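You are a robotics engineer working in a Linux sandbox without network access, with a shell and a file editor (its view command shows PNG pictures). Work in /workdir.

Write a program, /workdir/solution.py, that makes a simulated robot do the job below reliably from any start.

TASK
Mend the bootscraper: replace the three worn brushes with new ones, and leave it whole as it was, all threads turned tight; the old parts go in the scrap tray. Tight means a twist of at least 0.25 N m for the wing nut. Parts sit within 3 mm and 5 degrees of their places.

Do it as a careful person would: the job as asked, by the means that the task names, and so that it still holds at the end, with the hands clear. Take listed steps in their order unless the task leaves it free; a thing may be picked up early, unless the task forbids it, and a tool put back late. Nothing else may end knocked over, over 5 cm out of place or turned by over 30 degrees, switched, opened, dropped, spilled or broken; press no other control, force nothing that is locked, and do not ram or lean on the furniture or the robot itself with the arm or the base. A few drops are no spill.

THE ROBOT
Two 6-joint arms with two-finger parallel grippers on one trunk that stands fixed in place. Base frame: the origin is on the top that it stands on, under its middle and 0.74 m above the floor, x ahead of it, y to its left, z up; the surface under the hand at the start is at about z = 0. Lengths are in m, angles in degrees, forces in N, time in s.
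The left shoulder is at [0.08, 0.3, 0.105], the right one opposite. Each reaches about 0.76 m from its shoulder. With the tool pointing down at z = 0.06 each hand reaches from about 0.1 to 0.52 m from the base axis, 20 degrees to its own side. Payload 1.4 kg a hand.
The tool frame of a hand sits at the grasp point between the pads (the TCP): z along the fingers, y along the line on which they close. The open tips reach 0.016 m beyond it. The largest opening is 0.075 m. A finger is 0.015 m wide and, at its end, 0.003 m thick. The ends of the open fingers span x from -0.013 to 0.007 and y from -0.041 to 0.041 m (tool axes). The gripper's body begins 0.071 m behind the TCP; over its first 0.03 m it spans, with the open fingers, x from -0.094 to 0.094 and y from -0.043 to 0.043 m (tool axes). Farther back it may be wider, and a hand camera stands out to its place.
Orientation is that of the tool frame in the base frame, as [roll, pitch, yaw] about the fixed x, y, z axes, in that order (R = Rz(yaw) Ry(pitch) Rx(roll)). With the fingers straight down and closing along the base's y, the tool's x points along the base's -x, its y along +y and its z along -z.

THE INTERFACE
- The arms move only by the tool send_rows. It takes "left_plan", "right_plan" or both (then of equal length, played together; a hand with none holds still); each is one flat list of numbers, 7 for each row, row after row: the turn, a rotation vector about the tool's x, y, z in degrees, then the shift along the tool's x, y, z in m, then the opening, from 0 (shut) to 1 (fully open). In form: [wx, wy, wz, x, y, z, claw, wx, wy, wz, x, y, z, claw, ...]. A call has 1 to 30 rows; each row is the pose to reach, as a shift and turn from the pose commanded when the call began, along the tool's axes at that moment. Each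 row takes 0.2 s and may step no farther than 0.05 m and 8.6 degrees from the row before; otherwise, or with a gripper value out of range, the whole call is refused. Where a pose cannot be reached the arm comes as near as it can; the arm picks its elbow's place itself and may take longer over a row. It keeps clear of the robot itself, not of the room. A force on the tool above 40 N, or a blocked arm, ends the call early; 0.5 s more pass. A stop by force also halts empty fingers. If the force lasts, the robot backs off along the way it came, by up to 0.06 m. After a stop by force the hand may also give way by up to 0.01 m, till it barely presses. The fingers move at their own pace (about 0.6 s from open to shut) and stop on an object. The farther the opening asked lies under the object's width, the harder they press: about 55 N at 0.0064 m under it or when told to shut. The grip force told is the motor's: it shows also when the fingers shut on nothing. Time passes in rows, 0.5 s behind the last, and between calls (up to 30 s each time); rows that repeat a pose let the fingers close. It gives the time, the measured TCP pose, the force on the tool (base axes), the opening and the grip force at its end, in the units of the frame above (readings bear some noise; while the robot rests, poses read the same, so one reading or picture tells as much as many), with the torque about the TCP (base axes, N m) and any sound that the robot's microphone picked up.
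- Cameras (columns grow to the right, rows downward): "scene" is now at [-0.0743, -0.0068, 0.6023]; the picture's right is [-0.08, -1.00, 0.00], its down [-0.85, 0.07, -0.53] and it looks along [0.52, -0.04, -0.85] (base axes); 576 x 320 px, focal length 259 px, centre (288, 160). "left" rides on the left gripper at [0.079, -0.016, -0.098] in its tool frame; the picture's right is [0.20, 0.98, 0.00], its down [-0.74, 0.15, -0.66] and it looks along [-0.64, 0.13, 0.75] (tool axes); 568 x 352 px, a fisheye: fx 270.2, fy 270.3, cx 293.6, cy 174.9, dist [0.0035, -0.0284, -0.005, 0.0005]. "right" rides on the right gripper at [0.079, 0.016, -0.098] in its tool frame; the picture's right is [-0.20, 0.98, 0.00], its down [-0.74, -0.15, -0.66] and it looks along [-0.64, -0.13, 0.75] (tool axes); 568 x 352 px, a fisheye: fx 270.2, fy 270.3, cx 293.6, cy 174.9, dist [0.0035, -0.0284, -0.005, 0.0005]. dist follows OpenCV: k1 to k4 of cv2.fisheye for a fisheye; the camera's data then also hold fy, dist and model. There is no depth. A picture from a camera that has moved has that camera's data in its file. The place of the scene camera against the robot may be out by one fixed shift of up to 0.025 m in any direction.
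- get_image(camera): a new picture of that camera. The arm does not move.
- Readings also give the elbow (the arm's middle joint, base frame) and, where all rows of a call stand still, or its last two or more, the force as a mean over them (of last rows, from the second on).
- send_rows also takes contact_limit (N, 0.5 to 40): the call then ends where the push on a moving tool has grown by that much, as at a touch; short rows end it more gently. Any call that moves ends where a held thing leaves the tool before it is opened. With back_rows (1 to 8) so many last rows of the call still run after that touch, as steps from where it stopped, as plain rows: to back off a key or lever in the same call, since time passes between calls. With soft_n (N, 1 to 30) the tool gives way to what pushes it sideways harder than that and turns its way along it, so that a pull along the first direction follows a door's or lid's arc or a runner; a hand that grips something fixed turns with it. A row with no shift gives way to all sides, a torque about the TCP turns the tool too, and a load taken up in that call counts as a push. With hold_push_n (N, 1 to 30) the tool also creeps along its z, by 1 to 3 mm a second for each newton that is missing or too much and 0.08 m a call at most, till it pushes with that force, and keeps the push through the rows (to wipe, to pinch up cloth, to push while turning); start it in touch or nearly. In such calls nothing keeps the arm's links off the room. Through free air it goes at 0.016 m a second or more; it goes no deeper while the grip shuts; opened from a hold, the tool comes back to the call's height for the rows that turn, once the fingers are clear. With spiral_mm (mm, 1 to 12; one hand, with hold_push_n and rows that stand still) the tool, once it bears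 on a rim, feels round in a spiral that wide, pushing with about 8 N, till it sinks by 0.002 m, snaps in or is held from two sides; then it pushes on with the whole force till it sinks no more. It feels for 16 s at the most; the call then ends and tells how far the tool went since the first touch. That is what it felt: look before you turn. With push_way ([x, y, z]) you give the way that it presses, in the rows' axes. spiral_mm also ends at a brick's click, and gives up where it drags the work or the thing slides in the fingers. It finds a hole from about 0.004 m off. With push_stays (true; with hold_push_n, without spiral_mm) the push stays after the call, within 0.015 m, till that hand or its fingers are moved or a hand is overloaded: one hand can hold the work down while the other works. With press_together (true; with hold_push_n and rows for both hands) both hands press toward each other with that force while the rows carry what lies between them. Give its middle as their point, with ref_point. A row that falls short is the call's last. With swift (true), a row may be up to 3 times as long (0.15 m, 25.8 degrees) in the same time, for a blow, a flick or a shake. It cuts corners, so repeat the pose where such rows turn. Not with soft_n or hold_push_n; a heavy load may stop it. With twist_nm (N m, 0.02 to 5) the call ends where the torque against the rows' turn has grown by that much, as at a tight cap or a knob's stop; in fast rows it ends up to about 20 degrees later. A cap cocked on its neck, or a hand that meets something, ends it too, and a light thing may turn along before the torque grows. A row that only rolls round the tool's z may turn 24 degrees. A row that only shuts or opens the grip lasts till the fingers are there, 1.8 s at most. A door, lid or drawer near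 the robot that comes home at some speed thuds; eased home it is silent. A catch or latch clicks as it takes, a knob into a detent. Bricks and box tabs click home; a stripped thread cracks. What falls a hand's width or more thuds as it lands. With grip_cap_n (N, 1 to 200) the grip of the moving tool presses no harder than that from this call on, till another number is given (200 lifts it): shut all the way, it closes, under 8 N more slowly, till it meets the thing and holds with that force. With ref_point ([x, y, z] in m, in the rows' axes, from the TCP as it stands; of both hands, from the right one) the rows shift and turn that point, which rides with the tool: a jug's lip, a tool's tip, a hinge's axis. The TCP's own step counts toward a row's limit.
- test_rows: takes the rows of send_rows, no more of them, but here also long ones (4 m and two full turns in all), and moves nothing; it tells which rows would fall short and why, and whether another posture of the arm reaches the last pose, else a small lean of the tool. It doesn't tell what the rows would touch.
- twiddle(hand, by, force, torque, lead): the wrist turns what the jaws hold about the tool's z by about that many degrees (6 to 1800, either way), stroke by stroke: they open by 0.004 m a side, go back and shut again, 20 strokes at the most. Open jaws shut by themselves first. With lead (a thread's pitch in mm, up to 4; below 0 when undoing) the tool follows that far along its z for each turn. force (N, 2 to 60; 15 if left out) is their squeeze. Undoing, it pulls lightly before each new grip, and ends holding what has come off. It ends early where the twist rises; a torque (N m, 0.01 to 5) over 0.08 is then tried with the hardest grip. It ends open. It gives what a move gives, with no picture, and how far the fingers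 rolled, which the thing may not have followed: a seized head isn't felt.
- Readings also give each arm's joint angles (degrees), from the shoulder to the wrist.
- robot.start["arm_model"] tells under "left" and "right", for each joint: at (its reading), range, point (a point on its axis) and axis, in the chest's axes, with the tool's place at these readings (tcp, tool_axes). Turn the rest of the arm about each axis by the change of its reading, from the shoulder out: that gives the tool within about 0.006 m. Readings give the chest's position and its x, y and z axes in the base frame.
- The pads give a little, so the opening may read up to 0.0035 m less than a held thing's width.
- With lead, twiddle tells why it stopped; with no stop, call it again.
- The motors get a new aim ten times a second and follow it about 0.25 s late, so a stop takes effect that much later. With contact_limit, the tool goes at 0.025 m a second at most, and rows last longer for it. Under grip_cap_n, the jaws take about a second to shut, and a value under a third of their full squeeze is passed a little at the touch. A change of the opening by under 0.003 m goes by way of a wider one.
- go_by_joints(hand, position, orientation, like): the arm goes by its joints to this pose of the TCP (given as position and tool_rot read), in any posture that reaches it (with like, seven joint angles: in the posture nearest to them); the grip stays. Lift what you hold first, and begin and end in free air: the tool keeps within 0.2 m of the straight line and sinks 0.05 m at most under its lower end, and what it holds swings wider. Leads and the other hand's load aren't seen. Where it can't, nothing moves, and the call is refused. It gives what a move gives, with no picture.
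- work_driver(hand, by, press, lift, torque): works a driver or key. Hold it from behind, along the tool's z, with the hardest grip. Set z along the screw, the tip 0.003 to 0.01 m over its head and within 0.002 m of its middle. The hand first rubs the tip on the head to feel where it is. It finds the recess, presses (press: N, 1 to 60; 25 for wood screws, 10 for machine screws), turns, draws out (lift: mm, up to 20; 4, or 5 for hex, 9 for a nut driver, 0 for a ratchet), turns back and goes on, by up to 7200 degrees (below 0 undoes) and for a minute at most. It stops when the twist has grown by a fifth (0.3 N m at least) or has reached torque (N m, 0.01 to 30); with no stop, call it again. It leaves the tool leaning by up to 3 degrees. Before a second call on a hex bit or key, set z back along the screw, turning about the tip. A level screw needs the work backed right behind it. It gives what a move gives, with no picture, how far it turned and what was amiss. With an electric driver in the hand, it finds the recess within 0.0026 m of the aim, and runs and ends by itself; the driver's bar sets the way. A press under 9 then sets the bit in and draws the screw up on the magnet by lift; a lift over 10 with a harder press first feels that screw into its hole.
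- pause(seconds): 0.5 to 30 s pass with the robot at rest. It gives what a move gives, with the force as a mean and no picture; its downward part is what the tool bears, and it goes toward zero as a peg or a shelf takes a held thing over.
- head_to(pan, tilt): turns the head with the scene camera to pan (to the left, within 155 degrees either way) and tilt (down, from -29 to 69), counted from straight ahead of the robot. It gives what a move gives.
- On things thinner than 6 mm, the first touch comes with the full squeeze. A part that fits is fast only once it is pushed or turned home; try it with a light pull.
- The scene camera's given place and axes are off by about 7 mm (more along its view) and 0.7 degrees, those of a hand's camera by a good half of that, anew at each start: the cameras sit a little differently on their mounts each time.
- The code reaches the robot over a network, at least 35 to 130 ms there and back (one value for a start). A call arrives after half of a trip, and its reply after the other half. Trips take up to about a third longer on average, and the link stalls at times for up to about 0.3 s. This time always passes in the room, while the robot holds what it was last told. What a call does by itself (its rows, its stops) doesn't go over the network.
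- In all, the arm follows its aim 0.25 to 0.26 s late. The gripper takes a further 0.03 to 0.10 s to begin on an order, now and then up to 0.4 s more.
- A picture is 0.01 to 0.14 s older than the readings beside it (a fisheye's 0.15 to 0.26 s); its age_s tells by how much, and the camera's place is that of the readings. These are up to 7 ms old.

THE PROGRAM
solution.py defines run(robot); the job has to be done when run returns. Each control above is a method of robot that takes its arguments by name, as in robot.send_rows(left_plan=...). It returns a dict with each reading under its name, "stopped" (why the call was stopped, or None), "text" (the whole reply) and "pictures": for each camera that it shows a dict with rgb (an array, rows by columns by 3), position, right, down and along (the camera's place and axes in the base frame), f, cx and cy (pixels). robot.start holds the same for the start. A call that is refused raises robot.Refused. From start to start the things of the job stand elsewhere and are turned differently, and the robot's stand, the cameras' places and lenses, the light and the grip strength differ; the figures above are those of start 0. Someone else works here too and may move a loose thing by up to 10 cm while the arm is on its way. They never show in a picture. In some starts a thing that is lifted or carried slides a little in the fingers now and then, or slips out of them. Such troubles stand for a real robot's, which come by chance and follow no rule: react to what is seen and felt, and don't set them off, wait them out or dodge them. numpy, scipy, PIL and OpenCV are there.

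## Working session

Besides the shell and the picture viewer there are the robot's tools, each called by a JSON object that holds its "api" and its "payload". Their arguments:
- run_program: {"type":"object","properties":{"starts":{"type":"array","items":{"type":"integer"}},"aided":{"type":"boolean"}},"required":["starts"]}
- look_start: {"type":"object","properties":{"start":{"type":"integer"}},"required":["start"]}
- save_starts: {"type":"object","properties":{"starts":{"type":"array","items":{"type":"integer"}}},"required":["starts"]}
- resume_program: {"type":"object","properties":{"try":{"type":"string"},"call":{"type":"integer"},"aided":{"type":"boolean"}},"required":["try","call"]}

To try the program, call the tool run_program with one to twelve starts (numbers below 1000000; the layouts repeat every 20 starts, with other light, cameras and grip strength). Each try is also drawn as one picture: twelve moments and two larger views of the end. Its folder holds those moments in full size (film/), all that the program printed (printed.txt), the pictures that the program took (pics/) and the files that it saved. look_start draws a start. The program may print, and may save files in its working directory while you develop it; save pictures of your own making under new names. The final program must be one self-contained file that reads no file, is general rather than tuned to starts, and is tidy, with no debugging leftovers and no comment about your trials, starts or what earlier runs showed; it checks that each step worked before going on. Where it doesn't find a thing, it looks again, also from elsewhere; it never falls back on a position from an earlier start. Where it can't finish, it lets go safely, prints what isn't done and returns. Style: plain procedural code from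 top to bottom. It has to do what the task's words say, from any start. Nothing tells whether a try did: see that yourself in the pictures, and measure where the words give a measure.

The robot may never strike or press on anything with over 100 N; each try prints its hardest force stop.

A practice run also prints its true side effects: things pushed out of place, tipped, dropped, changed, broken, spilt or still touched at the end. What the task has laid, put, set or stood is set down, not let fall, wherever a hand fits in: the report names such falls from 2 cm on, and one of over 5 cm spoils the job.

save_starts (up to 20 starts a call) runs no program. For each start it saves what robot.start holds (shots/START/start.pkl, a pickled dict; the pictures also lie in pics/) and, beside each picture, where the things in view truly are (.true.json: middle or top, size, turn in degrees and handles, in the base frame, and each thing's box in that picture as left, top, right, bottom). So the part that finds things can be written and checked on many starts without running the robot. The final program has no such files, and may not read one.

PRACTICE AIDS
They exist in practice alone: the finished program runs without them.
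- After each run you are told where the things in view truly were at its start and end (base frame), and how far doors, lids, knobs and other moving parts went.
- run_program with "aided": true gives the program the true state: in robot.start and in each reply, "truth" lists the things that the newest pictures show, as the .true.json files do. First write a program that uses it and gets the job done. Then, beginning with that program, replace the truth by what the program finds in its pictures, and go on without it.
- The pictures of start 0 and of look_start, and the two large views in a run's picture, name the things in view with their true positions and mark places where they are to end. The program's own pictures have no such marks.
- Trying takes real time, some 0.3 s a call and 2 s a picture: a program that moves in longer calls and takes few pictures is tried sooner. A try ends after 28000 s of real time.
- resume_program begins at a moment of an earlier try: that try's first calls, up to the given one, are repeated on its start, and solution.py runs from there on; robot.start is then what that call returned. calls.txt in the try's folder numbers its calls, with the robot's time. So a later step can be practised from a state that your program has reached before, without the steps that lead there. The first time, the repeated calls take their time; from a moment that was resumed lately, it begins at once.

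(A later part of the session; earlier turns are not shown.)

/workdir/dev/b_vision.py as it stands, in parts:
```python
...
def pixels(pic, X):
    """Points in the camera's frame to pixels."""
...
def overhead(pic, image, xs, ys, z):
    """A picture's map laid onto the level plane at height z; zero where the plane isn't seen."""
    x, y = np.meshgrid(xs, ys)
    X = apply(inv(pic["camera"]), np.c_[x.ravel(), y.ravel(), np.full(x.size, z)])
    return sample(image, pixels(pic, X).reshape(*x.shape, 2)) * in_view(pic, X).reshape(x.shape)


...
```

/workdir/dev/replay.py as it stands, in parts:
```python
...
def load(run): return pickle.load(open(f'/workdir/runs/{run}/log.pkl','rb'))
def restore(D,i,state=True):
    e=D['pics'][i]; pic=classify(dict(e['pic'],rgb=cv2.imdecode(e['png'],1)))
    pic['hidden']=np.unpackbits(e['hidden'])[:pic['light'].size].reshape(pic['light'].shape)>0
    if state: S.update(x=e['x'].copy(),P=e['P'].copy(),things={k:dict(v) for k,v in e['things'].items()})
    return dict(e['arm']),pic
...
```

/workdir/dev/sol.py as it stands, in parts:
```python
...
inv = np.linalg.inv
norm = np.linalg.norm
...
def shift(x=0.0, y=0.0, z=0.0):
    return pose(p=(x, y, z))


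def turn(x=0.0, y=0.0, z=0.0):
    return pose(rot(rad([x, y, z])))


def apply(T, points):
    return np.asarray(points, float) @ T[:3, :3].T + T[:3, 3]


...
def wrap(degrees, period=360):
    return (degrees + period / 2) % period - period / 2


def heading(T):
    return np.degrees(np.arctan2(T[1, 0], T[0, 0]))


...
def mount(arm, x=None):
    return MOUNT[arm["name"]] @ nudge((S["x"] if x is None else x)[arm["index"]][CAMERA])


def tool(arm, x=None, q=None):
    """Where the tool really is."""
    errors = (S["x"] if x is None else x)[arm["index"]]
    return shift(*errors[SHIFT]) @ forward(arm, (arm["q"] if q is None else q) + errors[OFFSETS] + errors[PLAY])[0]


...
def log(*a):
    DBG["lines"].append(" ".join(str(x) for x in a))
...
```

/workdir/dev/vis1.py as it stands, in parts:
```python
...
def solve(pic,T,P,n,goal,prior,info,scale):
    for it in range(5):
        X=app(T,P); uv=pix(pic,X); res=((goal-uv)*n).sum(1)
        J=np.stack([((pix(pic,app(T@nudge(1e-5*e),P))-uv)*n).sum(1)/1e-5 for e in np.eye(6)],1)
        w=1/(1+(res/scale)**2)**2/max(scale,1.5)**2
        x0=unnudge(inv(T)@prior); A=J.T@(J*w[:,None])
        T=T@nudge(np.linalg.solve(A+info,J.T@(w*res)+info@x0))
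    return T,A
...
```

```bash
cd /workdir/dev; cat e_move.py z_debug.py x3.py replay.py view.py t_survey.py
```

```text
# ---------------------------------------------------------------- moving

FRICTION = np.array([0.25, 0.49, 0.48, 0.39, 0.37, 0.3])     # degrees by which each joint trails its aim
STIFFNESS = rad([80, 80, 80, 10, 10, 10])                    # N m per degree


def update(reply):
    """Take in a reply. The play of a joint that has moved is unknown again."""
    for arm in S["arms"].values():
        before = arm["q"]
        take_readings(arm, reply)
        kept = np.exp(-np.abs(arm["q"] - before) / 2)
        i = arm["index"][PLAY]
        S["x"][i] *= kept
        S["P"][i, :] *= kept[:, None]
        S["P"][:, i] *= kept
        S["P"][i, i] += (1 - kept ** 2) * PLAY_SD ** 2
    return reply


def send(arm, aims, opening=None, **options):
    """Send joint aims as rows. Returns why the arm was stopped, or None."""
    arm["opening"] = arm["opening"] if opening is None else opening
    rows, last = [], arm["aim"]
    for aim in aims:
        distance, degrees = apart(forward(arm, last)[0], forward(arm, aim)[0])
        rows += list(np.linspace(last, aim, int(max(distance / 0.045, degrees / 8.3)) + 2)[1:])
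        last = aim
    for first in range(0, len(rows), 30):
        back, plan = inv(arm["sent"]), []
        for aim in rows[first:first + 30]:
            arm["aim"], arm["sent"] = aim, forward(arm, aim)[0]
            six = unnudge(back @ arm["sent"])
            plan += [*np.degrees(six[3:]), *six[:3], np.clip(arm["opening"] / OPEN, 0, 1)]
        reply = update(S["robot"].send_rows(**{arm["name"] + "_plan": [float(v) for v in plan]}, **options))
        note_move(arm, reply, options)  #D
        stopped = reply["stopped"] or next((key for key in reply if "out of reach" in key), None)
        if stopped:
            arm["aim"], arm["sent"] = arm["q"], arm["read"]
            return stopped
    return None


def strain(arm, q, press=0.0):
    """How far the joints must be aimed past q to bear the load and to press down with this force."""
    T, J = forward(arm, q)
    lift = np.array([0, 0, arm["load"]["weight"] if arm["load"] else 0])
    lever = T[:3, :3] @ arm["load"]["pose"][:3, 3] if arm["load"] else np.zeros(3)
    return J.T @ np.r_[lift - [0, 0, press], np.cross(lever, lift)] / STIFFNESS


def follow_joints(arm, path, opening=None, press=0.0, **options):
    """Follow joint readings, one a row, aiming ahead of friction and load."""
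    q, aims = arm["q"], []
    lead = arm["aim"] - q - strain(arm, q)
    for goal in path:
        lead = np.clip(lead + 8 * (goal - q), -FRICTION, FRICTION)
        aims.append(np.clip(goal + lead + strain(arm, goal, press), *(arm["range"] + [0.2, -0.2]).T))
        q = goal
    return send(arm, aims, opening, **options)


def follow(arm, poses, opening=None, **options):
    """Follow true tool poses, one a row."""
    path = [arm["q"]]
    for T in poses:
        path.append(joints_for(arm, leaned(arm, T, 0.8, path[-1]), path[-1])[0])
    return follow_joints(arm, path[1:], opening, **options)


def go(arm, T, opening=None, step=0.02, **options):
    """Go straight to T."""
    start = tool(arm)
    distance, degrees = apart(start, T)
    count = int(max(distance / step, degrees / 6)) + 1
    return follow(arm, [blend(start, T, (k + 1) / count) for k in range(count)], opening, **options)


def swing(arm, T, opening=None):
    """Go to T through free air, joint by joint."""
    T = leaned(arm, T)
    goal = joints_for(arm, T)[0]
    count = int(max(apart(tool(arm), T)[0] / 0.03, np.abs(goal - arm["q"]).max() / 7)) + 1
    return follow_joints(arm, np.linspace(arm["q"], goal, count + 1)[1:], opening)


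def settle(arm, T, within=0.0006, tries=5):
    """Creep the last bit to T."""
    for _ in range(tries):
        distance, degrees = apart(tool(arm), T)
        if distance < within and degrees < 0.6:
            break
        miss = joints_for(arm, leaned(arm, T, 0.8, arm["q"]), arm["q"])[0] - arm["q"]
        lead, way = arm["aim"] - arm["q"] - strain(arm, arm["q"]), np.sign(miss)
        slack = way * np.maximum(0.7 * FRICTION - way * lead, 0) * (np.abs(miss) > [0.05, 0.06, 0.06, 0.1, 0.12, 0.25])
        send(arm, [arm["aim"] + miss + slack])


def leaned(arm, T, margin=2.0, near=None):
    """T, leaned away from the shoulder as far as it takes to be reached."""
    out = rad(bearing(arm, T))
    angle = 0.0
    while angle < 55:
        tilted = pose(rot(rad(angle) * np.array([np.sin(out), -np.cos(out), 0])) @ T[:3, :3], T[:3, 3])
        left = joints_for(arm, tilted, near)[1]
        if left >= margin:
            return tilted
        angle += np.clip((margin - left) / 1.5, 0.1, 5)
    raise Trouble("the %s hand cannot reach %s" % (arm["name"], T[:3, 3].round(2)))


def grip(arm, opening, force=200):
    return send(arm, [arm["aim"]], opening, grip_cap_n=force)

import pickle, sys
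DBG = dict(lines=[], pics=[], moves=[], fits=[])
np.set_printoptions(suppress=True, linewidth=200)
def log(*a):
    DBG["lines"].append(" ".join(str(x) for x in a))
def note_fit(pic, T, points, good):
    DBG["fits"].append((len(DBG["pics"]) - 1, pixels(pic, apply(T, points)).astype(np.float32), good))
def note_photo(arm, pic):
    raw = {k: v for k, v in pic.items() if k not in ("img", "light", "tan", "maps", "hidden", "rgb")}
    DBG["pics"].append(dict(pic=raw, png=cv2.imencode(".png", pic["rgb"])[1], hidden=np.packbits(pic["hidden"]), arm={k: (dict(v) if isinstance(v, dict) else v) for k, v in arm.items()}, x=S["x"].copy(), P=S["P"].copy(), things={k: dict(v) for k, v in S["things"].items()}))
    log("PHOTO", len(DBG["pics"]) - 1, arm["name"])
def note_move(arm, reply, options):
    DBG["truth"] = reply.get("truth") or DBG.get("truth")
    DBG["moves"].append(dict(name=arm["name"], sent=arm["sent"], read=arm["read"], q=arm["q"], qs=arm["aim"], F=arm["force"], M=arm["moment"], opt=options, stop=reply["stopped"], truth=reply.get("truth")))
    T = tool(arm)
    std = ("stopped", "text", "time_s", "chest", "head pan", "truth", "pictures", "left_", "right_", "left joints allow", "right joints allow")
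    odd = {k: v for k, v in reply.items() if not k.startswith(std)}
    log("t%.0f" % reply["time_s"], arm["name"][0], (T[:3, 3] * 1000).round(1), "yaw %.1f" % heading(T @ turn(y=180)), "z", np.degrees(T[:2, 2]).round(1), "lag", (arm["q"] - arm["aim"]).round(1),
        "F", arm["force"], "Mz", arm["moment"][2], "gap %.1f" % (1000 * arm["gap"]), reply[arm["name"] + "_gripper_force"], options or "", (reply["stopped"] or "")[:200], odd or "")
def dump():
    open("log.txt", "w").write("\n".join(DBG["lines"]) + "\n")
    DBG["S"] = {k: v for k, v in S.items() if k != "robot"}
    pickle.dump(DBG, open("log.pkl", "wb"))
_run = run
def run(robot):
    try:
        _run(robot)
    finally:
        dump()
def truth(*names):
    log('      TRUE', [(t['name'][:5], t['centre'], t['yaw'], t['tilt']) for t in DBG.get('truth') or [] if t['name'].startswith(names)])
def scraper():
    B=[box((-.105,.105),(-.135,.135),(.002,.007),BLUE)]
    for s in(-1,1):
        B+=[box((-.088,.088),(s*.0775,s*.1135),(.022,.086),WOOD),box((-.08,.08),(s*.055,s*.0775),(.046,.084),VAGUE,False),box((-.02,.02),(s*.08,s*.123),(.086,.109),UNKNOWN,False),
            box((-.095,.095),(s*.096,s*.126),(.008,.028),UNKNOWN,False),box((-.085,.085),(s*.05,s*.096),(.008,.03),UNKNOWN,False)]
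    for x in(-.062,0,.062): B+=[box((x-.021,x+.021),(-.092,.092),(.008,.022),UNKNOWN,False),box((x-.024,x+.024),(-.08,.08),(.022,.047),UNKNOWN,False)]
    return B
def nut_grip(N,yaw,L): return N@down(0,0,.0205,yaw,L)
def arc(N,a,b,L,rise=0):
    n=int(abs(b-a)/7.5)+1
    return [shift(z=rise*(k+1)/n)@nut_grip(N,a+(b-a)*(k+1)/n,L) for k in range(n)]
def twirl(arm,N,yaw,turns,L=20):
    way=np.sign(turns); n=15; P=[]
    def at(ph,grow,dz=0):
        return N@turn(z=yaw)@down((.0205+grow)*np.cos(ph),(.015+grow)*np.sin(ph),.0105+dz+.00125*ph/2/np.pi,0,L)@shift(z=-.016)
    go(arm,at(0,.015,.02),0); go(arm,at(0,.015))
    for t in range(0,abs(turns),2):
        follow(arm,[at(way*2*np.pi*k/n,max(0,.015*(1-k/5))) for k in range(t*n+1,(t+2)*n+1)]); truth('wing','boot')
    go(arm,at(way*2*np.pi*abs(turns)-way*.3,.004,.02))
def run(robot):
    begin(robot); arm=S['arms']['right']
    b=[t for t in robot.start['truth'] if t['name']=='bootscraper base'][0]['centre']
    put('base',scraper(),shift(b[0],b[1],0),.003,.5)
    swing(arm,down(.3,-.3,.15)); swing(arm,down(.2,-.3,.10,0,-15)); see_fingers(arm,photo(arm))
    swing(arm,down(.25,-.3,.15))
    s=-1 if b[0]<.36 or b[1]>-.05 else 1
    for x,y,z,yaw in [(-.08,s*.1,.15,0),(0,s*.1-.03,.145,60),(0,s*.1015,.135,90)]:
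        swing(arm,place('base')@down(x,y,z,yaw,10)); see(arm,photo(arm),'base')
    N=lambda h: place('base')@shift(0,s*.1015,.086+h)
    beta=bearing(arm,N(0)); L=10; log(S['x'][arm['index']].round(4))
    go(arm,nut_grip(N(0),90,L)); see(arm,photo(arm),'base'); settle(arm,nut_grip(N(0),90,L))
    grip(arm,0,30); follow(arm,arc(N(0),90,beta+80,L)); truth('wing','boot'); grip(arm,OPEN)
    go(arm,nut_grip(N(.025),beta+80,L)); swing(arm,nut_grip(N(.025),beta,20)); photo(arm)
    twirl(arm,N(0),beta,6); h=.0077
    go(arm,nut_grip(N(h+.015),beta,L),OPEN); see(arm,photo(arm),'base'); truth('wing')
    w=[t for t in DBG['truth'] if t['name']=='wing nut' and abs(t['centre'][1]-N(0)[1,3])<.03][0]['yaw']
    yaw=beta+wrap(w-beta+20,180)-20; yaw0=beta
    for k in range(12):
        follow(arm,arc(N(h+.01),yaw0,yaw,L)); go(arm,nut_grip(N(h),yaw,L)); see(arm,photo(arm),'base'); settle(arm,nut_grip(N(h),yaw,L))
        grip(arm,0,30); follow(arm,arc(N(h),yaw,beta+85,L,.0005)); h+=.00125*(beta+85-yaw)/360; truth('wing','boot')
        z=tool(arm)[2,3]; T=tool(arm); follow(arm,[T,T],press=-5); truth('wing','boot'); up=tool(arm)[2,3]-z; log('UP',up)
        if up>.004: break
        follow(arm,[T,T]); grip(arm,OPEN); yaw0=beta+85; yaw=beta-95
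    photo(arm); go(arm,shift(z=.02)@tool(arm)); photo(arm); truth('wing')
    swing(arm,down(.22,-.15,.14,beta,L)); photo(arm); go(arm,nut_grip(shift(.2,-.15,.01),beta,L)); photo(arm);truth('wing')
    go(arm,nut_grip(shift(.2,-.15,-.002),beta,L),step=.004); truth('wing'); grip(arm,OPEN); truth('wing'); photo(arm)
    go(arm,nut_grip(shift(.2,-.15,.04),beta,L)); photo(arm)
    for yaw in(-45,0,90): swing(arm,nut_grip(shift(.2,-.15,.02),beta+yaw,L)); photo(arm)
    swing(arm,nut_grip(shift(.2,-.15,.12),beta,L)); photo(arm)
import sys,pickle,cv2,numpy as np,time
import sol
from sol import *
def load(run): return pickle.load(open(f'/workdir/runs/{run}/log.pkl','rb'))
def restore(D,i,state=True):
    e=D['pics'][i]; pic=classify(dict(e['pic'],rgb=cv2.imdecode(e['png'],1)))
    pic['hidden']=np.unpackbits(e['hidden'])[:pic['light'].size].reshape(pic['light'].shape)>0
    if state: S.update(x=e['x'].copy(),P=e['P'].copy(),things={k:dict(v) for k,v in e['things'].items()})
    return dict(e['arm']),pic
import json,glob
class R: pass
def shot(s):
    R.start=pickle.load(open(f'/workdir/shots/{s}/start.pkl','rb')); begin(R); T={}
    for f in glob.glob(f'/workdir/shots/{s}/pics/*.true.json'):
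        for t in json.load(open(f))['things']:
            if 'centre' in t: T[(t['name'],tuple(t['centre']))]=t
    return list(T.values())
np.set_printoptions(precision=3,linewidth=200,suppress=True)
import sys,pickle,cv2,numpy as np
# view.py rundir cols scale idx... [crop=x0,y0,x1,y1] [raw]
def load(run): return pickle.load(open(f'/workdir/runs/{run}/log.pkl','rb'))
def rgb(e): return cv2.imdecode(e['png'],1)
if __name__=='__main__':
    D=load(sys.argv[1]); cols=int(sys.argv[2]); sc=float(sys.argv[3]); ims=[]; crop=None
    for a in sys.argv[4:]:
        if a.startswith('crop='): crop=[int(int(v)*sc) for v in a[5:].split(',')]
    for a in sys.argv[4:]:
        if not a.lstrip('-').isdigit(): continue
        i=int(a)%len(D['pics']); im=cv2.resize(rgb(D['pics'][i])[:,:,::-1],None,fx=sc,fy=sc,interpolation=cv2.INTER_CUBIC); im=(255*(im/255.)**.7).astype(np.uint8)
        if 'raw' not in sys.argv:
          for j,uv,good in D['fits']:
            if j==i:
                for u,g in zip((uv+.5)*sc-.5,good): cv2.circle(im,tuple(np.round(u*16).astype(int)),14,(0,255,0) if g else (0,0,255),-1,cv2.LINE_AA,4)
        im=np.ascontiguousarray(im[::-1,::-1])
        if crop: im=np.ascontiguousarray(im[crop[1]:crop[3],crop[0]:crop[2]])
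        cv2.putText(im,str(i),(4,16),0,.6,(0,255,255),2); ims.append(im)
    h=max(i.shape[0] for i in ims); w=max(i.shape[1] for i in ims); ims=[np.pad(i,((0,h-i.shape[0]),(0,w-i.shape[1]),(0,0))) for i in ims]
    while len(ims)%cols: ims.append(ims[0]*0)
    cv2.imwrite('/workdir/pics/m.png',np.vstack([np.hstack(ims[i:i+cols]) for i in range(0,len(ims),cols)]))
from replay import *
BASE_MARKS=[box((-.105,.105),(-.135,.135),(.007,.007),BLUE)]+[box((-.088,.088),(s*.0775,s*.1135),(.086,.086),WOOD) for s in(-1,1)]
TRAY=[box((-.112,.112),(-.112,.112),(.002,.033),RED)]
NEW=[box((-.075,.075),(-.018,.018),(.018,.036),GREEN)]
for s in range(20):
    T=shot(s); p=classify(dict(R.start['pictures']['scene'])); p['camera']=pose(np.c_[p['right'],p['down'],p['along']],p['position'])
    out=[]; t0=time.time()
    for name,marks,n,per in(('bootscraper base',BASE_MARKS,1,180),('scrap tray',TRAY,1,90),('green sole brush',NEW,5,180)):
        for sc,P in spot([p],marks,(.3,.05),.6,count=n,least=.15):
            t=min((t for t in T if t['name']==name),key=lambda t:norm(P[:2,3]-t['centre'][:2]))
            out.append('%s %.2f %4.0f %4.0f %3.0f|'%(name[0],sc,*(1000*(P[:2,3]-t['centre'][:2])),wrap(heading(P)-t['yaw']+(90 if name[0]=='b' else 0),per)))
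    print(s,*out,'%.1f'%(time.time()-t0))
```

View /workdir/start0/pics/000_scene.png

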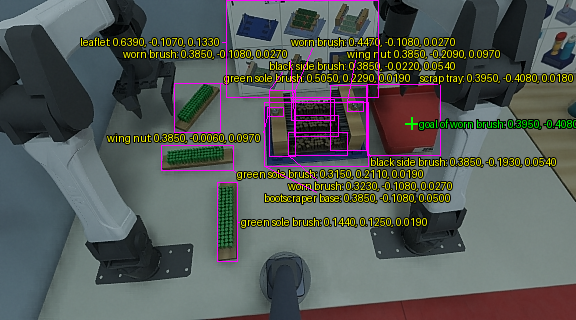

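```bash
cd /workdir; ls shots | head -30; ls shots/0 shots/0/pics; cat shots/0/pics/000_scene.true.json | head -c 5000; ls runs/006_start2 runs/006_start2/film; ls pics
```

```text
0
1
10
11
12
13
14
15
16
17
18
19
2
3
4
5
6
7
8
9
shots/0:
pics
start.pkl

shots/0/pics:
000_left.json
000_left.png
000_left.true.json
000_right.json
000_right.png
000_right.true.json
000_scene.json
000_scene.png
000_scene.true.json
{"time_s": 0.0, "things": [{"name": "green sole brush", "centre": [0.144, 0.125, 0.019], "size": [0.184, 0.04, 0.038], "yaw": -178.0, "tilt": 0, "foot_top_z": [0.0, 0.038], "box": [217, 182, 237, 261]}, {"name": "green sole brush", "centre": [0.315, 0.211, 0.019], "size": [0.184, 0.04, 0.038], "yaw": -88.0, "tilt": 0, "foot_top_z": [0.0, 0.038], "box": [161, 145, 233, 170]}, {"name": "green sole brush", "centre": [0.505, 0.229, 0.019], "size": [0.184, 0.04, 0.038], "yaw": 151.0, "tilt": 0, "foot_top_z": [0.0, 0.038], "box": [174, 83, 220, 132]}, {"name": "black side brush", "centre": [0.385, -0.022, 0.054], "size": [0.056, 0.176, 0.064], "yaw": 90.0, "tilt": 0, "foot_top_z": [0.022, 0.086], "box": [269, 90, 295, 156]}, {"name": "black side brush", "centre": [0.385, -0.193, 0.054], "size": [0.056, 0.176, 0.064], "yaw": -90.0, "tilt": 0, "foot_top_z": [0.022, 0.086], "box": [330, 85, 366, 150]}, {"name": "wing nut", "centre": [0.385, -0.006, 0.097], "size": [0.04, 0.017, 0.022], "yaw": -90.0, "tilt": 0, "foot_top_z": [0.086, 0.108], "box": [267, 107, 283, 116]}, {"name": "wing nut", "centre": [0.385, -0.209, 0.097], "size": [0.04, 0.017, 0.022], "yaw": -90.0, "tilt": 0, "foot_top_z": [0.086, 0.108], "box": [347, 101, 363, 111]}, {"name": "worn brush", "centre": [0.323, -0.108, 0.027], "size": [0.184, 0.04, 0.038], "yaw": -90.0, "tilt": 0, "foot_top_z": [0.008, 0.046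], "box": [288, 132, 347, 155]}, {"name": "worn brush", "centre": [0.385, -0.108, 0.027], "size": [0.184, 0.04, 0.038], "yaw": -90.0, "tilt": 0, "foot_top_z": [0.008, 0.046], "box": [294, 115, 338, 136]}, {"name": "worn brush", "centre": [0.447, -0.108, 0.027], "size": [0.184, 0.04, 0.038], "yaw": -90.0, "tilt": 0, "foot_top_z": [0.008, 0.046], "box": [291, 99, 334, 120]}, {"name": "scrap", "top": [0.395, -0.408, 0.004], "size": [0.224, 0.214], "yaw": -90.0}, {"name": "scrap tray", "centre": [0.395, -0.408, 0.018], "size": [0.23, 0.22, 0.035], "yaw": -90.0, "tilt": 0, "foot_top_z": [0.0, 0.035], "box": [367, 84, 440, 155]}, {"name": "bootscraper base", "centre": [0.385, -0.108, 0.05], "size": [0.27, 0.21, 0.099], "yaw": -90.0, "tilt": 0, "foot_top_z": [0.0, 0.099], "box": [264, 102, 368, 166]}, {"name": "leaflet", "centre": [0.639, -0.107, 0.133], "size": [0.42, 0.193, 0.265], "yaw": -90.0, "tilt": 0, "foot_top_z": [0.0, 0.265], "box": [226, 0, 378, 97]}]}runs/006_start2:
calls.txt
film
film.png
log.pkl
log.txt
pics
printed.txt
solution.py

runs/006_start2/film:
00_0s.png
01_19s.png
02_41s.png
03_66s.png
04_87s.png
05_110s.png
06_134s.png
07_163s.png
08_198s.png
09_245s.png
10_289s.png
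11_333s.png
all0.png
all1.png
m.png
m2.png
```

```bash
cd /workdir/dev; python3 view.py 006_start2 2 1.4 1 2 3 20 24 28; sed -n 1,30p ../runs/006_start2/log.txt | cut -c1-220
```

```text
t1 r [ 301.5 -300.4  148.5] yaw 0.1 z [ 0.2 -0.1] lag [ 0.2  0.6 -0.3 -0.1 -0.3  0.2] F [ 5.  -0.8  1.7] Mz -0.01 gap 74.9 0.0   
t3 r [ 201.8 -300.8  101.4] yaw -0.2 z [-14.4   0.2] lag [-0.2  0.5 -0.9  0.5  0.3 -0.4] F [2.7 0.9 1.7] Mz 0.0 gap 74.9 0.1   
PHOTO 0 right
   fit 0.90 surprise 0.8 [-1.5  0.4 -2. ] [ 0.1 -0.  -0. ]
t4 r [ 250.7 -299.5  149.7] yaw -0.2 z [-0. -0.] lag [-0.2  0.6  0.4 -0.5 -0.2 -0. ] F [ 1.8  0.3 -0.8] Mz -0.02 gap 74.9 0.1   
t6 r [ 304.8 -106.3  149.3] yaw 0.2 z [9.6 0.2] lag [-0.2 -0.1  0.2  0.5 -0.8 -0.4] F [-1.3 -1.5 -1.6] Mz 0.07 gap 74.9 0.0   
PHOTO 1 right
  see base
   fit 0.87 surprise 2.0 [-5.5 -3.9  3. ] [ 0.2  2.3 -1.6]
t9 r [ 385.1 -140.   144.6] yaw 59.8 z [5.  8.4] lag [ 0.2 -0.7  0.9 -0.5  0.5  0.4] F [-5.9 -2.  -3.5] Mz -0.03 gap 74.9 0.1   
PHOTO 2 right
  see base
   fit 0.95 surprise 7.2 [-0.9 -3.5 -1.4] [-0.2  0.1  0.4]
t11 r [ 384.5 -110.2  135.4] yaw 89.9 z [-0.2  9.9] lag [-0.3 -0.4  0.2 -0.   0.2  0.2] F [-5.9 -3.9 -2.5] Mz -0.04 gap 74.9 0.0   
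PHOTO 3 right
  see base
   fit 0.95 surprise 6.2 [3.7 1.2 0.5] [0.4 0.4 0.1]
[ 0.4444 -0.4006 -0.075  -1.579   1.383  -1.1278 -0.0613  0.03   -0.0395 -0.1378  0.2651  0.0062 -0.007   0.0019  0.0008  0.0015 -0.0002  0.0021  0.0021 -0.0008  0.001 ]
t12 r [ 384.8 -110.4  106.3] yaw 90.1 z [-0.5  9.5] lag [-0.2  1.  -1.2  1.1  0.5 -0.4] F [4.6 2.  2.2] Mz 0.0 gap 74.9 0.1   
PHOTO 4 right
  see base
   fit 0.96 surprise 3.5 [ 0.2  0.6 -0.5] [ 0.  -0.  -0.2]
t13 r [ 384.8 -110.2  105.7] yaw 89.8 z [-0.2 10.1] lag [ 0.1  0.9 -0.9  0.9  0.3 -0.3] F [2.7 1.1 0.3] Mz 0.05 gap 74.9 0.1   
t14 r [ 384.3 -110.5  106.8] yaw 89.8 z [-0.2  9.8] lag [-0.1 -0.3  0.3  0.  -0.2 -0.1] F [-4.8 -2.1 -2.6] Mz 0.01 gap 74.9 0.1   
t14 r [ 384.8 -111.   106.8] yaw 89.7 z [-0.2  9.9] lag [ 0.1 -0.3 -0.4  0.5 -0.2  0.1] F [-0.5  0.   2.1] Mz -0.01 gap 74.9 0.0   
t15 r [ 385.  -109.7  106.6] yaw 89.9 z [-0. 10.] lag [-0.1 -0.3 -0.4  0.6 -0.2  0.2] F [ 0.  -0.9  1.1] Mz 0.0 gap 74.9 0.2   
t16 r [ 386.  -111.2  106.8] yaw 89.9 z [-0. 10.] lag [-0.  -0.3 -0.5  0.7 -0.2  0.1] F [-1.1 -1.1 -0.7] Mz 0.0 gap 74.9 0.1   
t19 r [ 385.6 -110.9  105.2] yaw 89.8 z [-0.2  9.9] lag [ 0.  -0.2 -0.4  0.6 -0.2  0.2] F [-2.8 -1.  -0.4] Mz 0.02 gap 15.8 28.8 {'grip_cap_n': 30}  
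t20 r [ 383.8 -109.7  105.7] yaw 109.8 z [-3.8  9.5] lag [-0.2  0.5 -0.3 -0.4  0.1  0.7] F [5.1 2.1 2.5] Mz -0.06 gap 15.8 29.0   
      TRUE [('wing ', [0.385, 0.094, 0.097], -90.0, 0), ('wing ', [0.385, -0.11, 0.097], -70.0, 0), ('boots', [0.385, -0.008, 0.05], -90.0, 0)]
```

View /workdir/pics/m.png

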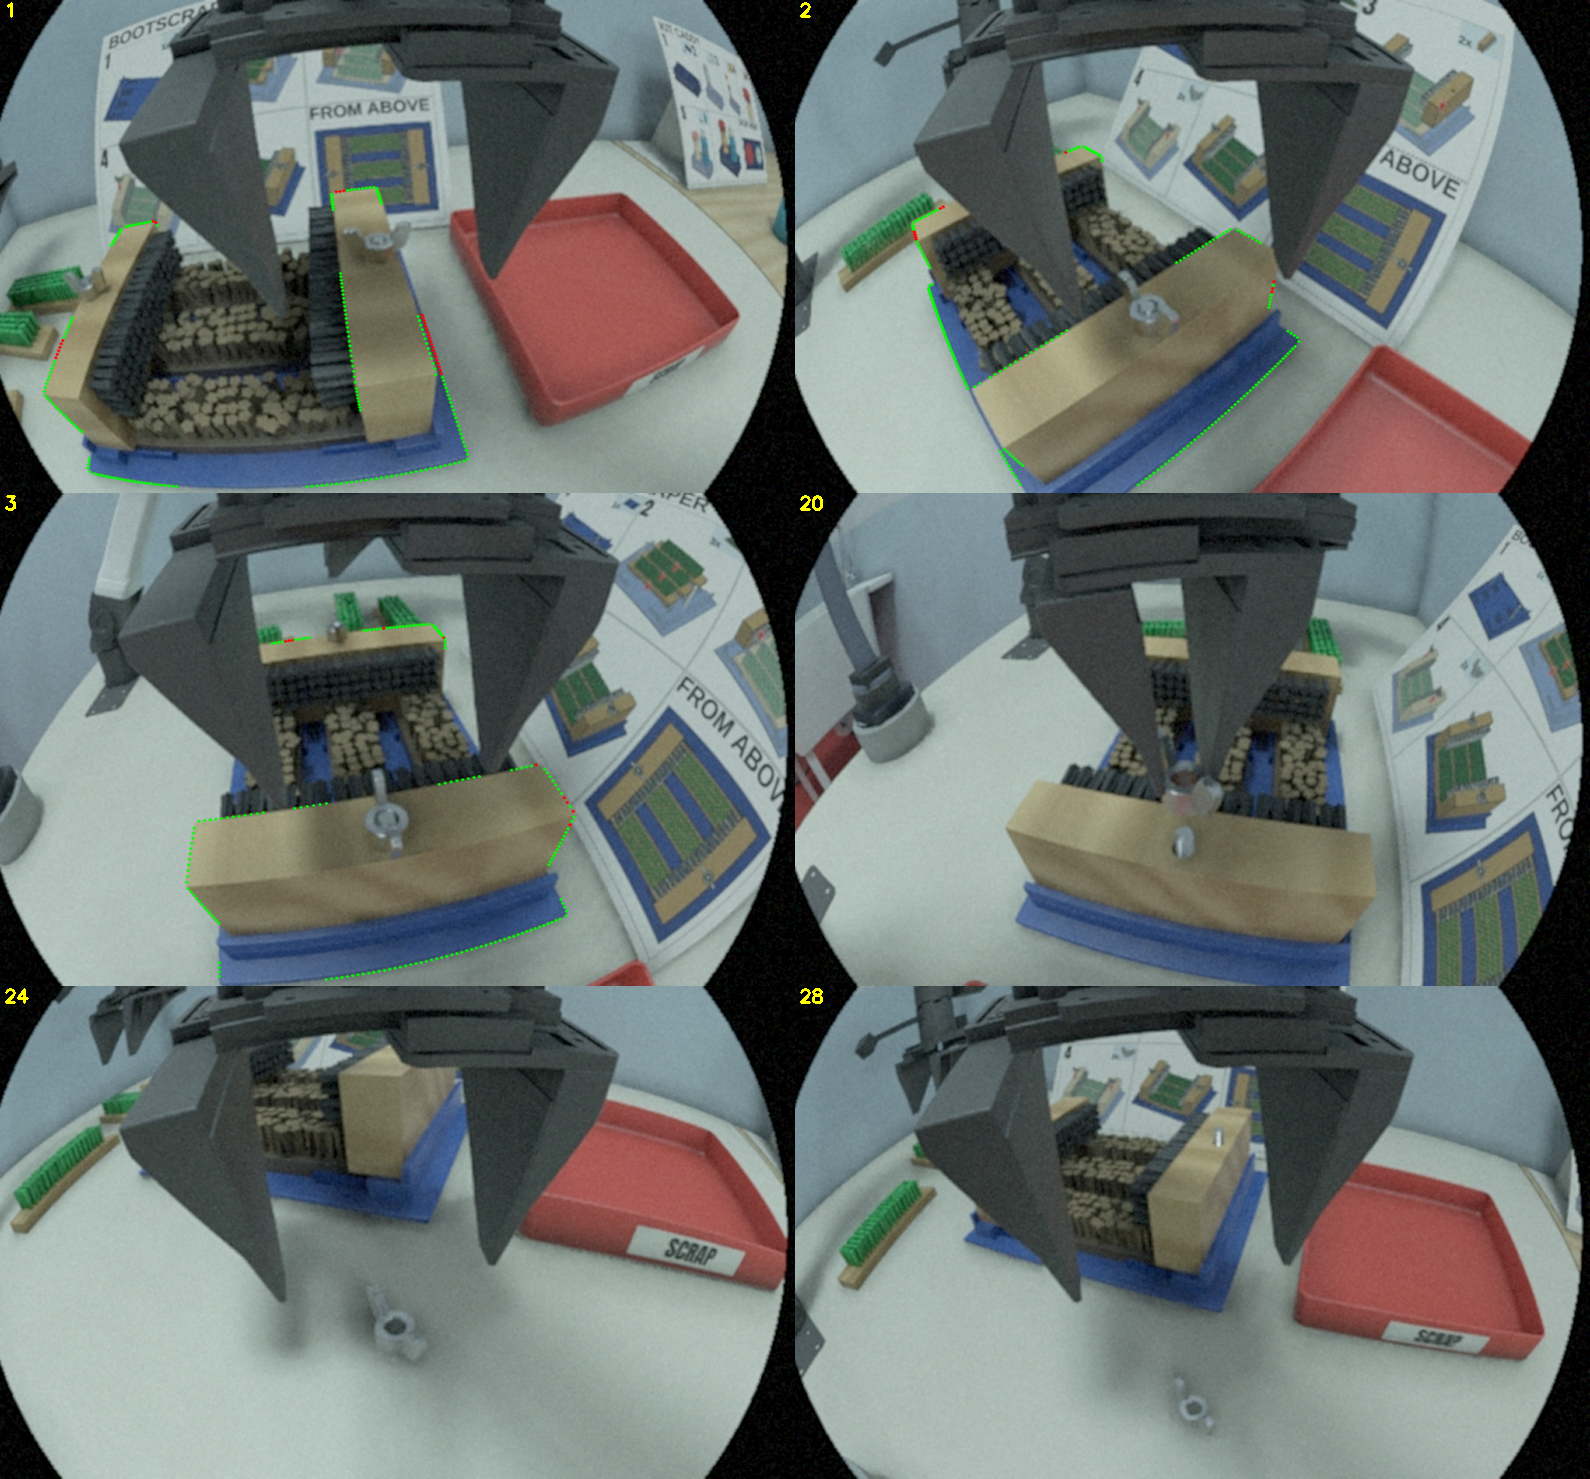

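View /workdir/runs/006_start2/film.png

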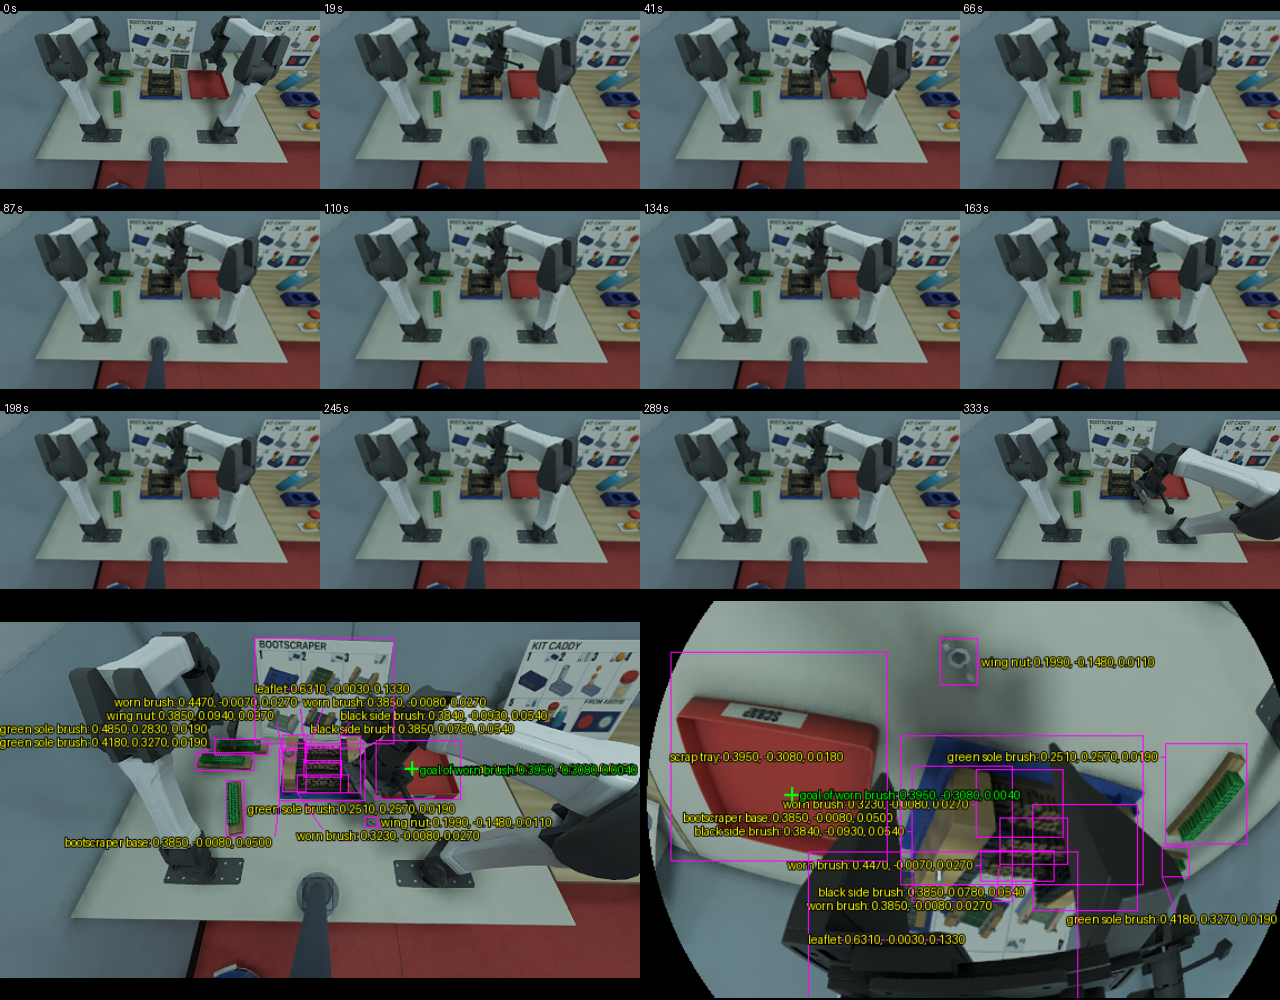

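```bash
cd /workdir/dev; cat > t_nutcrop.py <<'E'
from replay import *
D=load('006_start2'); ims=[]
N=shift(.199,-.148,0)
for i in range(20,len(D['pics'])):
    arm,pic=restore(D,i); C=tool(arm)@mount(arm)
    P=N if i>=22 else tool(arm)@shift(z=.02)
    uv=pixels(pic,apply(inv(C),[P[:3,3]+[0,0,.011]]))[0]; print(i,uv,tool(arm)[:3,3],heading(tool(arm)@turn(y=180)),arm['gap'])
    im=cv2.getRectSubPix(pic['rgb'],(96,96),tuple(uv.astype(float)))[::-1,::-1,::-1]
    im=cv2.resize(im,None,fx=5,fy=5,interpolation=cv2.INTER_CUBIC); im=np.clip(im*1.3,0,255).astype(np.uint8); cv2.putText(im,str(i),(4,16),0,.6,(0,255,255),2); ims.append(im)
while len(ims)%3: ims.append(ims[0]*0)
cv2.imwrite('/workdir/pics/m.png',np.vstack([np.hstack(ims[i:i+3]) for i in range(0,len(ims),3)]))
for s in range(20):
    st=pickle.load(open(f'/workdir/shots/{s}/start.pkl','rb')); print(s,st['left_position'],st['right_position'],st['head pan, tilt'])
print([k for k in st])
E
python3 t_nutcrop.py; head -20 ../runs/006_start2/calls.txt | cut -c1-200
```

```text
20 [291.653 159.306] [ 0.383 -0.112  0.144] 114.71780187510556 0.0148
21 [291.504 159.367] [ 0.221 -0.149  0.14 ] 30.423485520645 0.0148
22 [293.12  136.576] [ 0.2   -0.15   0.032] 30.50421726181369 0.0148
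23 [291.275 151.301] [ 0.201 -0.148  0.02 ] 30.300931283581267 0.0749
24 [289.766 107.088] [ 0.198 -0.149  0.06 ] 30.40308615607052 0.0749
25 [291.577 125.537] [ 0.2   -0.15   0.039] -15.07523654916533 0.0749
26 [293.46  127.574] [ 0.199 -0.15   0.04 ] 30.20543004203587 0.0749
27 [290.444 129.673] [ 0.201 -0.151  0.041] 120.0753582404469 0.0749
28 [288.692  49.217] [ 0.201 -0.15   0.14 ] 30.404908435991832 0.0749
0 [0.3967, 0.295, 0.1131] [0.3971, -0.2948, 0.1193] [-4.6, 58.3]
1 [0.3962, 0.2954, 0.1134] [0.399, -0.2957, 0.1191] [-9.7, 56.3]
2 [0.3974, 0.2948, 0.1143] [0.3947, -0.2961, 0.1209] [0.4, 59.6]
3 [0.3982, 0.2948, 0.1126] [0.3969, -0.2956, 0.1195] [28.6, 58.2]
4 [0.396, 0.2955, 0.1133] [0.3975, -0.2956, 0.1195] [4.0, 52.9]
5 [0.3978, 0.2952, 0.1145] [0.3971, -0.295, 0.1266] [-1.5, 56.4]
6 [0.3963, 0.2952, 0.1125] [0.3984, -0.2952, 0.1186] [-17.7, 65.1]
7 [0.3966, 0.2961, 0.1125] [0.397, -0.2959, 0.1189] [-11.7, 49.6]
8 [0.393, 0.2967, 0.1092] [0.3979, -0.2958, 0.1266] [17.2, 50.4]
9 [0.3983, 0.2955, 0.1135] [0.3979, -0.295, 0.1195] [-12.7, 52.2]
10 [0.3968, 0.2948, 0.1124] [0.3969, -0.2954, 0.119] [3.2, 63.2]
11 [0.3986, 0.2952, 0.1059] [0.3981, -0.2955, 0.1189] [-1.4, 57.0]
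12 [0.3945, 0.2953, 0.1179] [0.3948, -0.2956, 0.1211] [18.6, 51.1]
13 [0.3947, 0.296, 0.1142] [0.3965, -0.2957, 0.1206] [-11.5, 59.4]
14 [0.3969, 0.2954, 0.1131] [0.398, -0.2953, 0.1195] [-4.8, 54.0]
15 [0.3919, 0.2955, 0.1142] [0.3968, -0.2957, 0.1195] [-3.9, 57.3]
16 [0.3983, 0.2952, 0.1091] [0.399, -0.2951, 0.1192] [6.6, 64.2]
17 [0.3966, 0.2954, 0.1119] [0.3968, -0.2954, 0.119] [8.3, 48.4]
18 [0.3968, 0.2949, 0.1129] [0.3967, -0.2955, 0.1197] [-3.1, 61.9]
19 [0.3966, 0.2952, 0.1133] [0.3985, -0.2952, 0.1193] [-8.6, 60.9]
['stopped', 'text', 'time_s', 'left_position', 'left_tool_rot', 'left_ft_force', 'left_moment', 'left_finger_gap', 'left_gripper_force', 'left_joint angles', 'left_elbow', 'right_position', 'right_tool_rot', 'right_ft_force', 'right_moment', 'right_finger_gap', 'right_gripper_force', 'right_joint angles', 'right_elbow', 'chest position', 'chest axes', 'head pan, tilt', 'pictures', 'arm_model']
1 1.4 s send_rows
2 2.8 s send_rows
3 2.8 s get_image
4 4.2 s send_rows
5 6.2 s send_rows
6 6.2 s get_image
7 9.0 s send_rows
8 9.1 s get_image
9 10.7 s send_rows
10 10.7 s get_image
11 11.8 s send_rows
12 11.9 s get_image
13 12.8 s send_rows
14 13.6 s send_rows
15 14.4 s send_rows
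16 15.1 s send_rows
17 15.9 s send_rows
18 19.1 s send_rows
19 20.3 s send_rows
20 21.4 s send_rows
```

View /workdir/pics/m.png

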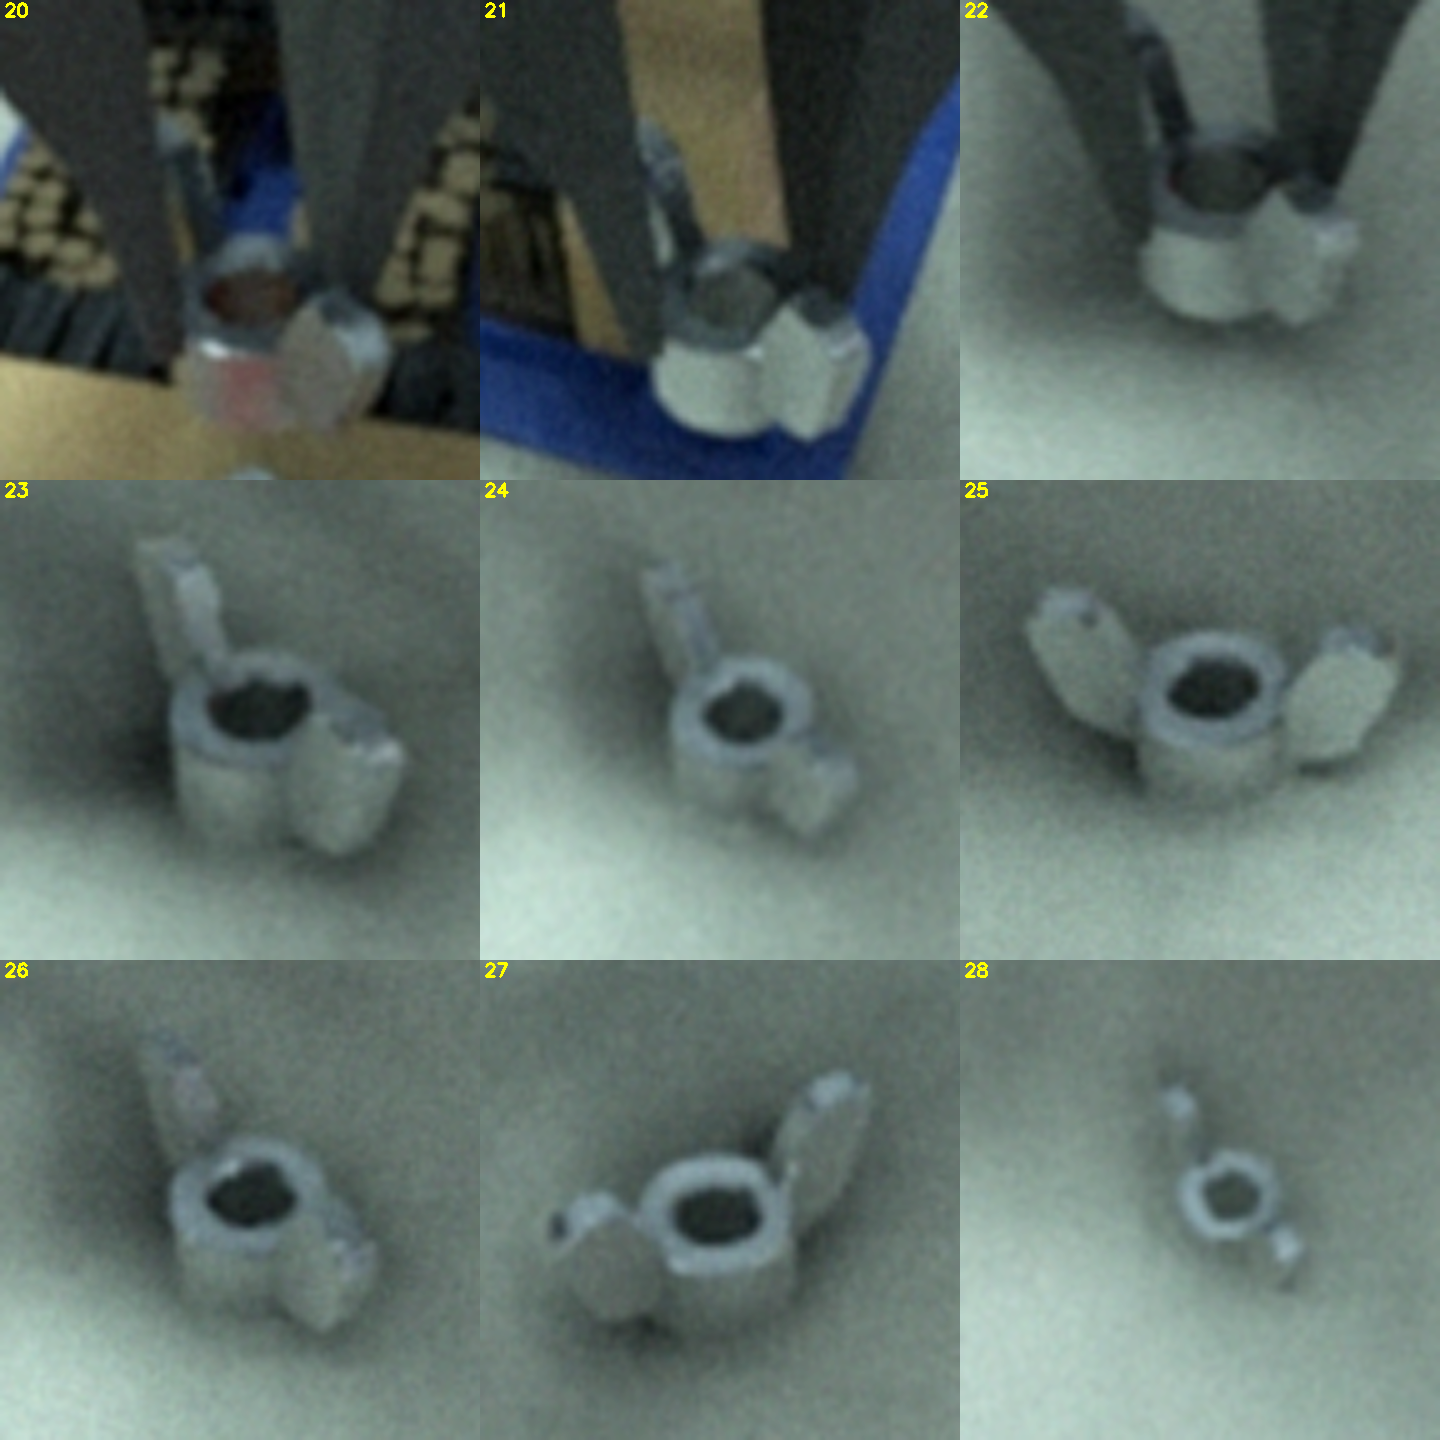

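```bash
cd /workdir/dev; cat > t_nut.py <<'E'
from replay import *
from scipy.ndimage import shift as ndshift
D=load('006_start2'); ims=[]; L=[]
def bore(pic,centre,radius,z):
    cell=.0005; steps=cell*np.arange(-int((radius+.025)/cell),int((radius+.025)/cell)+1); xs,ys=centre[0]+steps,centre[1]+steps
    img=overhead(pic,np.log(pic['img'][...,2]+6),xs,ys,z)
    x,y=np.meshgrid(*[cell*np.arange(-16,17)]*2); r=np.hypot(x,y); a=np.degrees(np.arctan2(y,x))
    mean=lambda k: cv2.filter2D(img,-1,(k/k.sum()).astype(np.float32))
    hole=mean(r<.004); ring=np.array([mean((r>.005)&(r<.007)&(np.abs(wrap(a-b))<30)) for b in range(0,360,45)])
    sc=(ring.min(0)+ring.mean(0))/2-hole; sc[cv2.erode((img>0).astype(np.uint8),np.ones((31,31)))==0]=0
    i=np.unravel_index(sc.argmax(),sc.shape); s2=sc.copy(); s2[max(i[0]-16,0):i[0]+16,max(i[1]-16,0):i[1]+16]=0
    return np.array([xs[i[1]],ys[i[0]],z]),sc.max(),s2.max()
for i in range(23,len(D['pics'])):
    arm,pic=restore(D,i); C=pic['camera']=tool(arm)@mount(arm)
    p,sc,s2=bore(pic,(.199,-.148),.06,.012); print(i,p*1000,sc,s2); L.append((C[:3,3],(p-C[:3,3])/norm(p-C[:3,3])))
    st=.0001*np.arange(-300,300); row=[]
    for z in(.012,.021):
        im=np.stack([overhead(pic,pic['img'][...,c],p[0]+st,p[1]+st,z) for c in(2,1,0)],-1); row.append(np.clip(im*1.4,0,255).astype(np.uint8)[::2,::2])
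    b=overhead(pic,np.log(pic['img'][...,2]+6)-np.log(pic['img'][...,1]+6),p[0]+st,p[1]+st,.021); b=cv2.GaussianBlur(b,(0,0),12); row.append(np.dstack([np.clip(128+900*b,0,255).astype(np.uint8)[::2,::2]]*3))
    ims.append(np.vstack(row))
A=sum(np.eye(3)-np.outer(d,d) for c,d in L); b=sum((np.eye(3)-np.outer(d,d))@c for c,d in L); p=np.linalg.solve(A,b); print(p*1000,[1000*norm(np.cross(p-c,d)) for c,d in L])
cv2.imwrite('/workdir/pics/m.png',np.hstack(ims))
E
python3 t_nut.py; grep -a TRUE ../runs/006_start2/log.txt | tail -2
```

```text
23 [ 200.  -149.5   12. ] 0.8853235 0.3760202
24 [ 200. -151.   12.] 0.7731991 0.19343281
25 [ 201.5 -151.    12. ] 0.90178275 0.28958106
26 [ 199.  -149.5   12. ] 0.9050791 0.16504955
27 [ 199.5 -151.    12. ] 0.9458389 0.2717166
28 [ 200.5 -153.    12. ] 0.5175495 0.2654221
[ 199.773 -150.861   12.464] [np.float64(1.2158899446006626), np.float64(0.24601370047351756), np.float64(1.1016968146675024), np.float64(1.6219611029909313), np.float64(0.44892209302958325), np.float64(2.2651117808746286)]
      TRUE [('wing ', [0.385, 0.094, 0.097], -90.0, 0), ('wing ', [0.199, -0.148, 0.011], -128.0, 0)]
      TRUE [('wing ', [0.385, 0.094, 0.097], -90.0, 0), ('wing ', [0.199, -0.148, 0.011], -128.0, 0)]
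```

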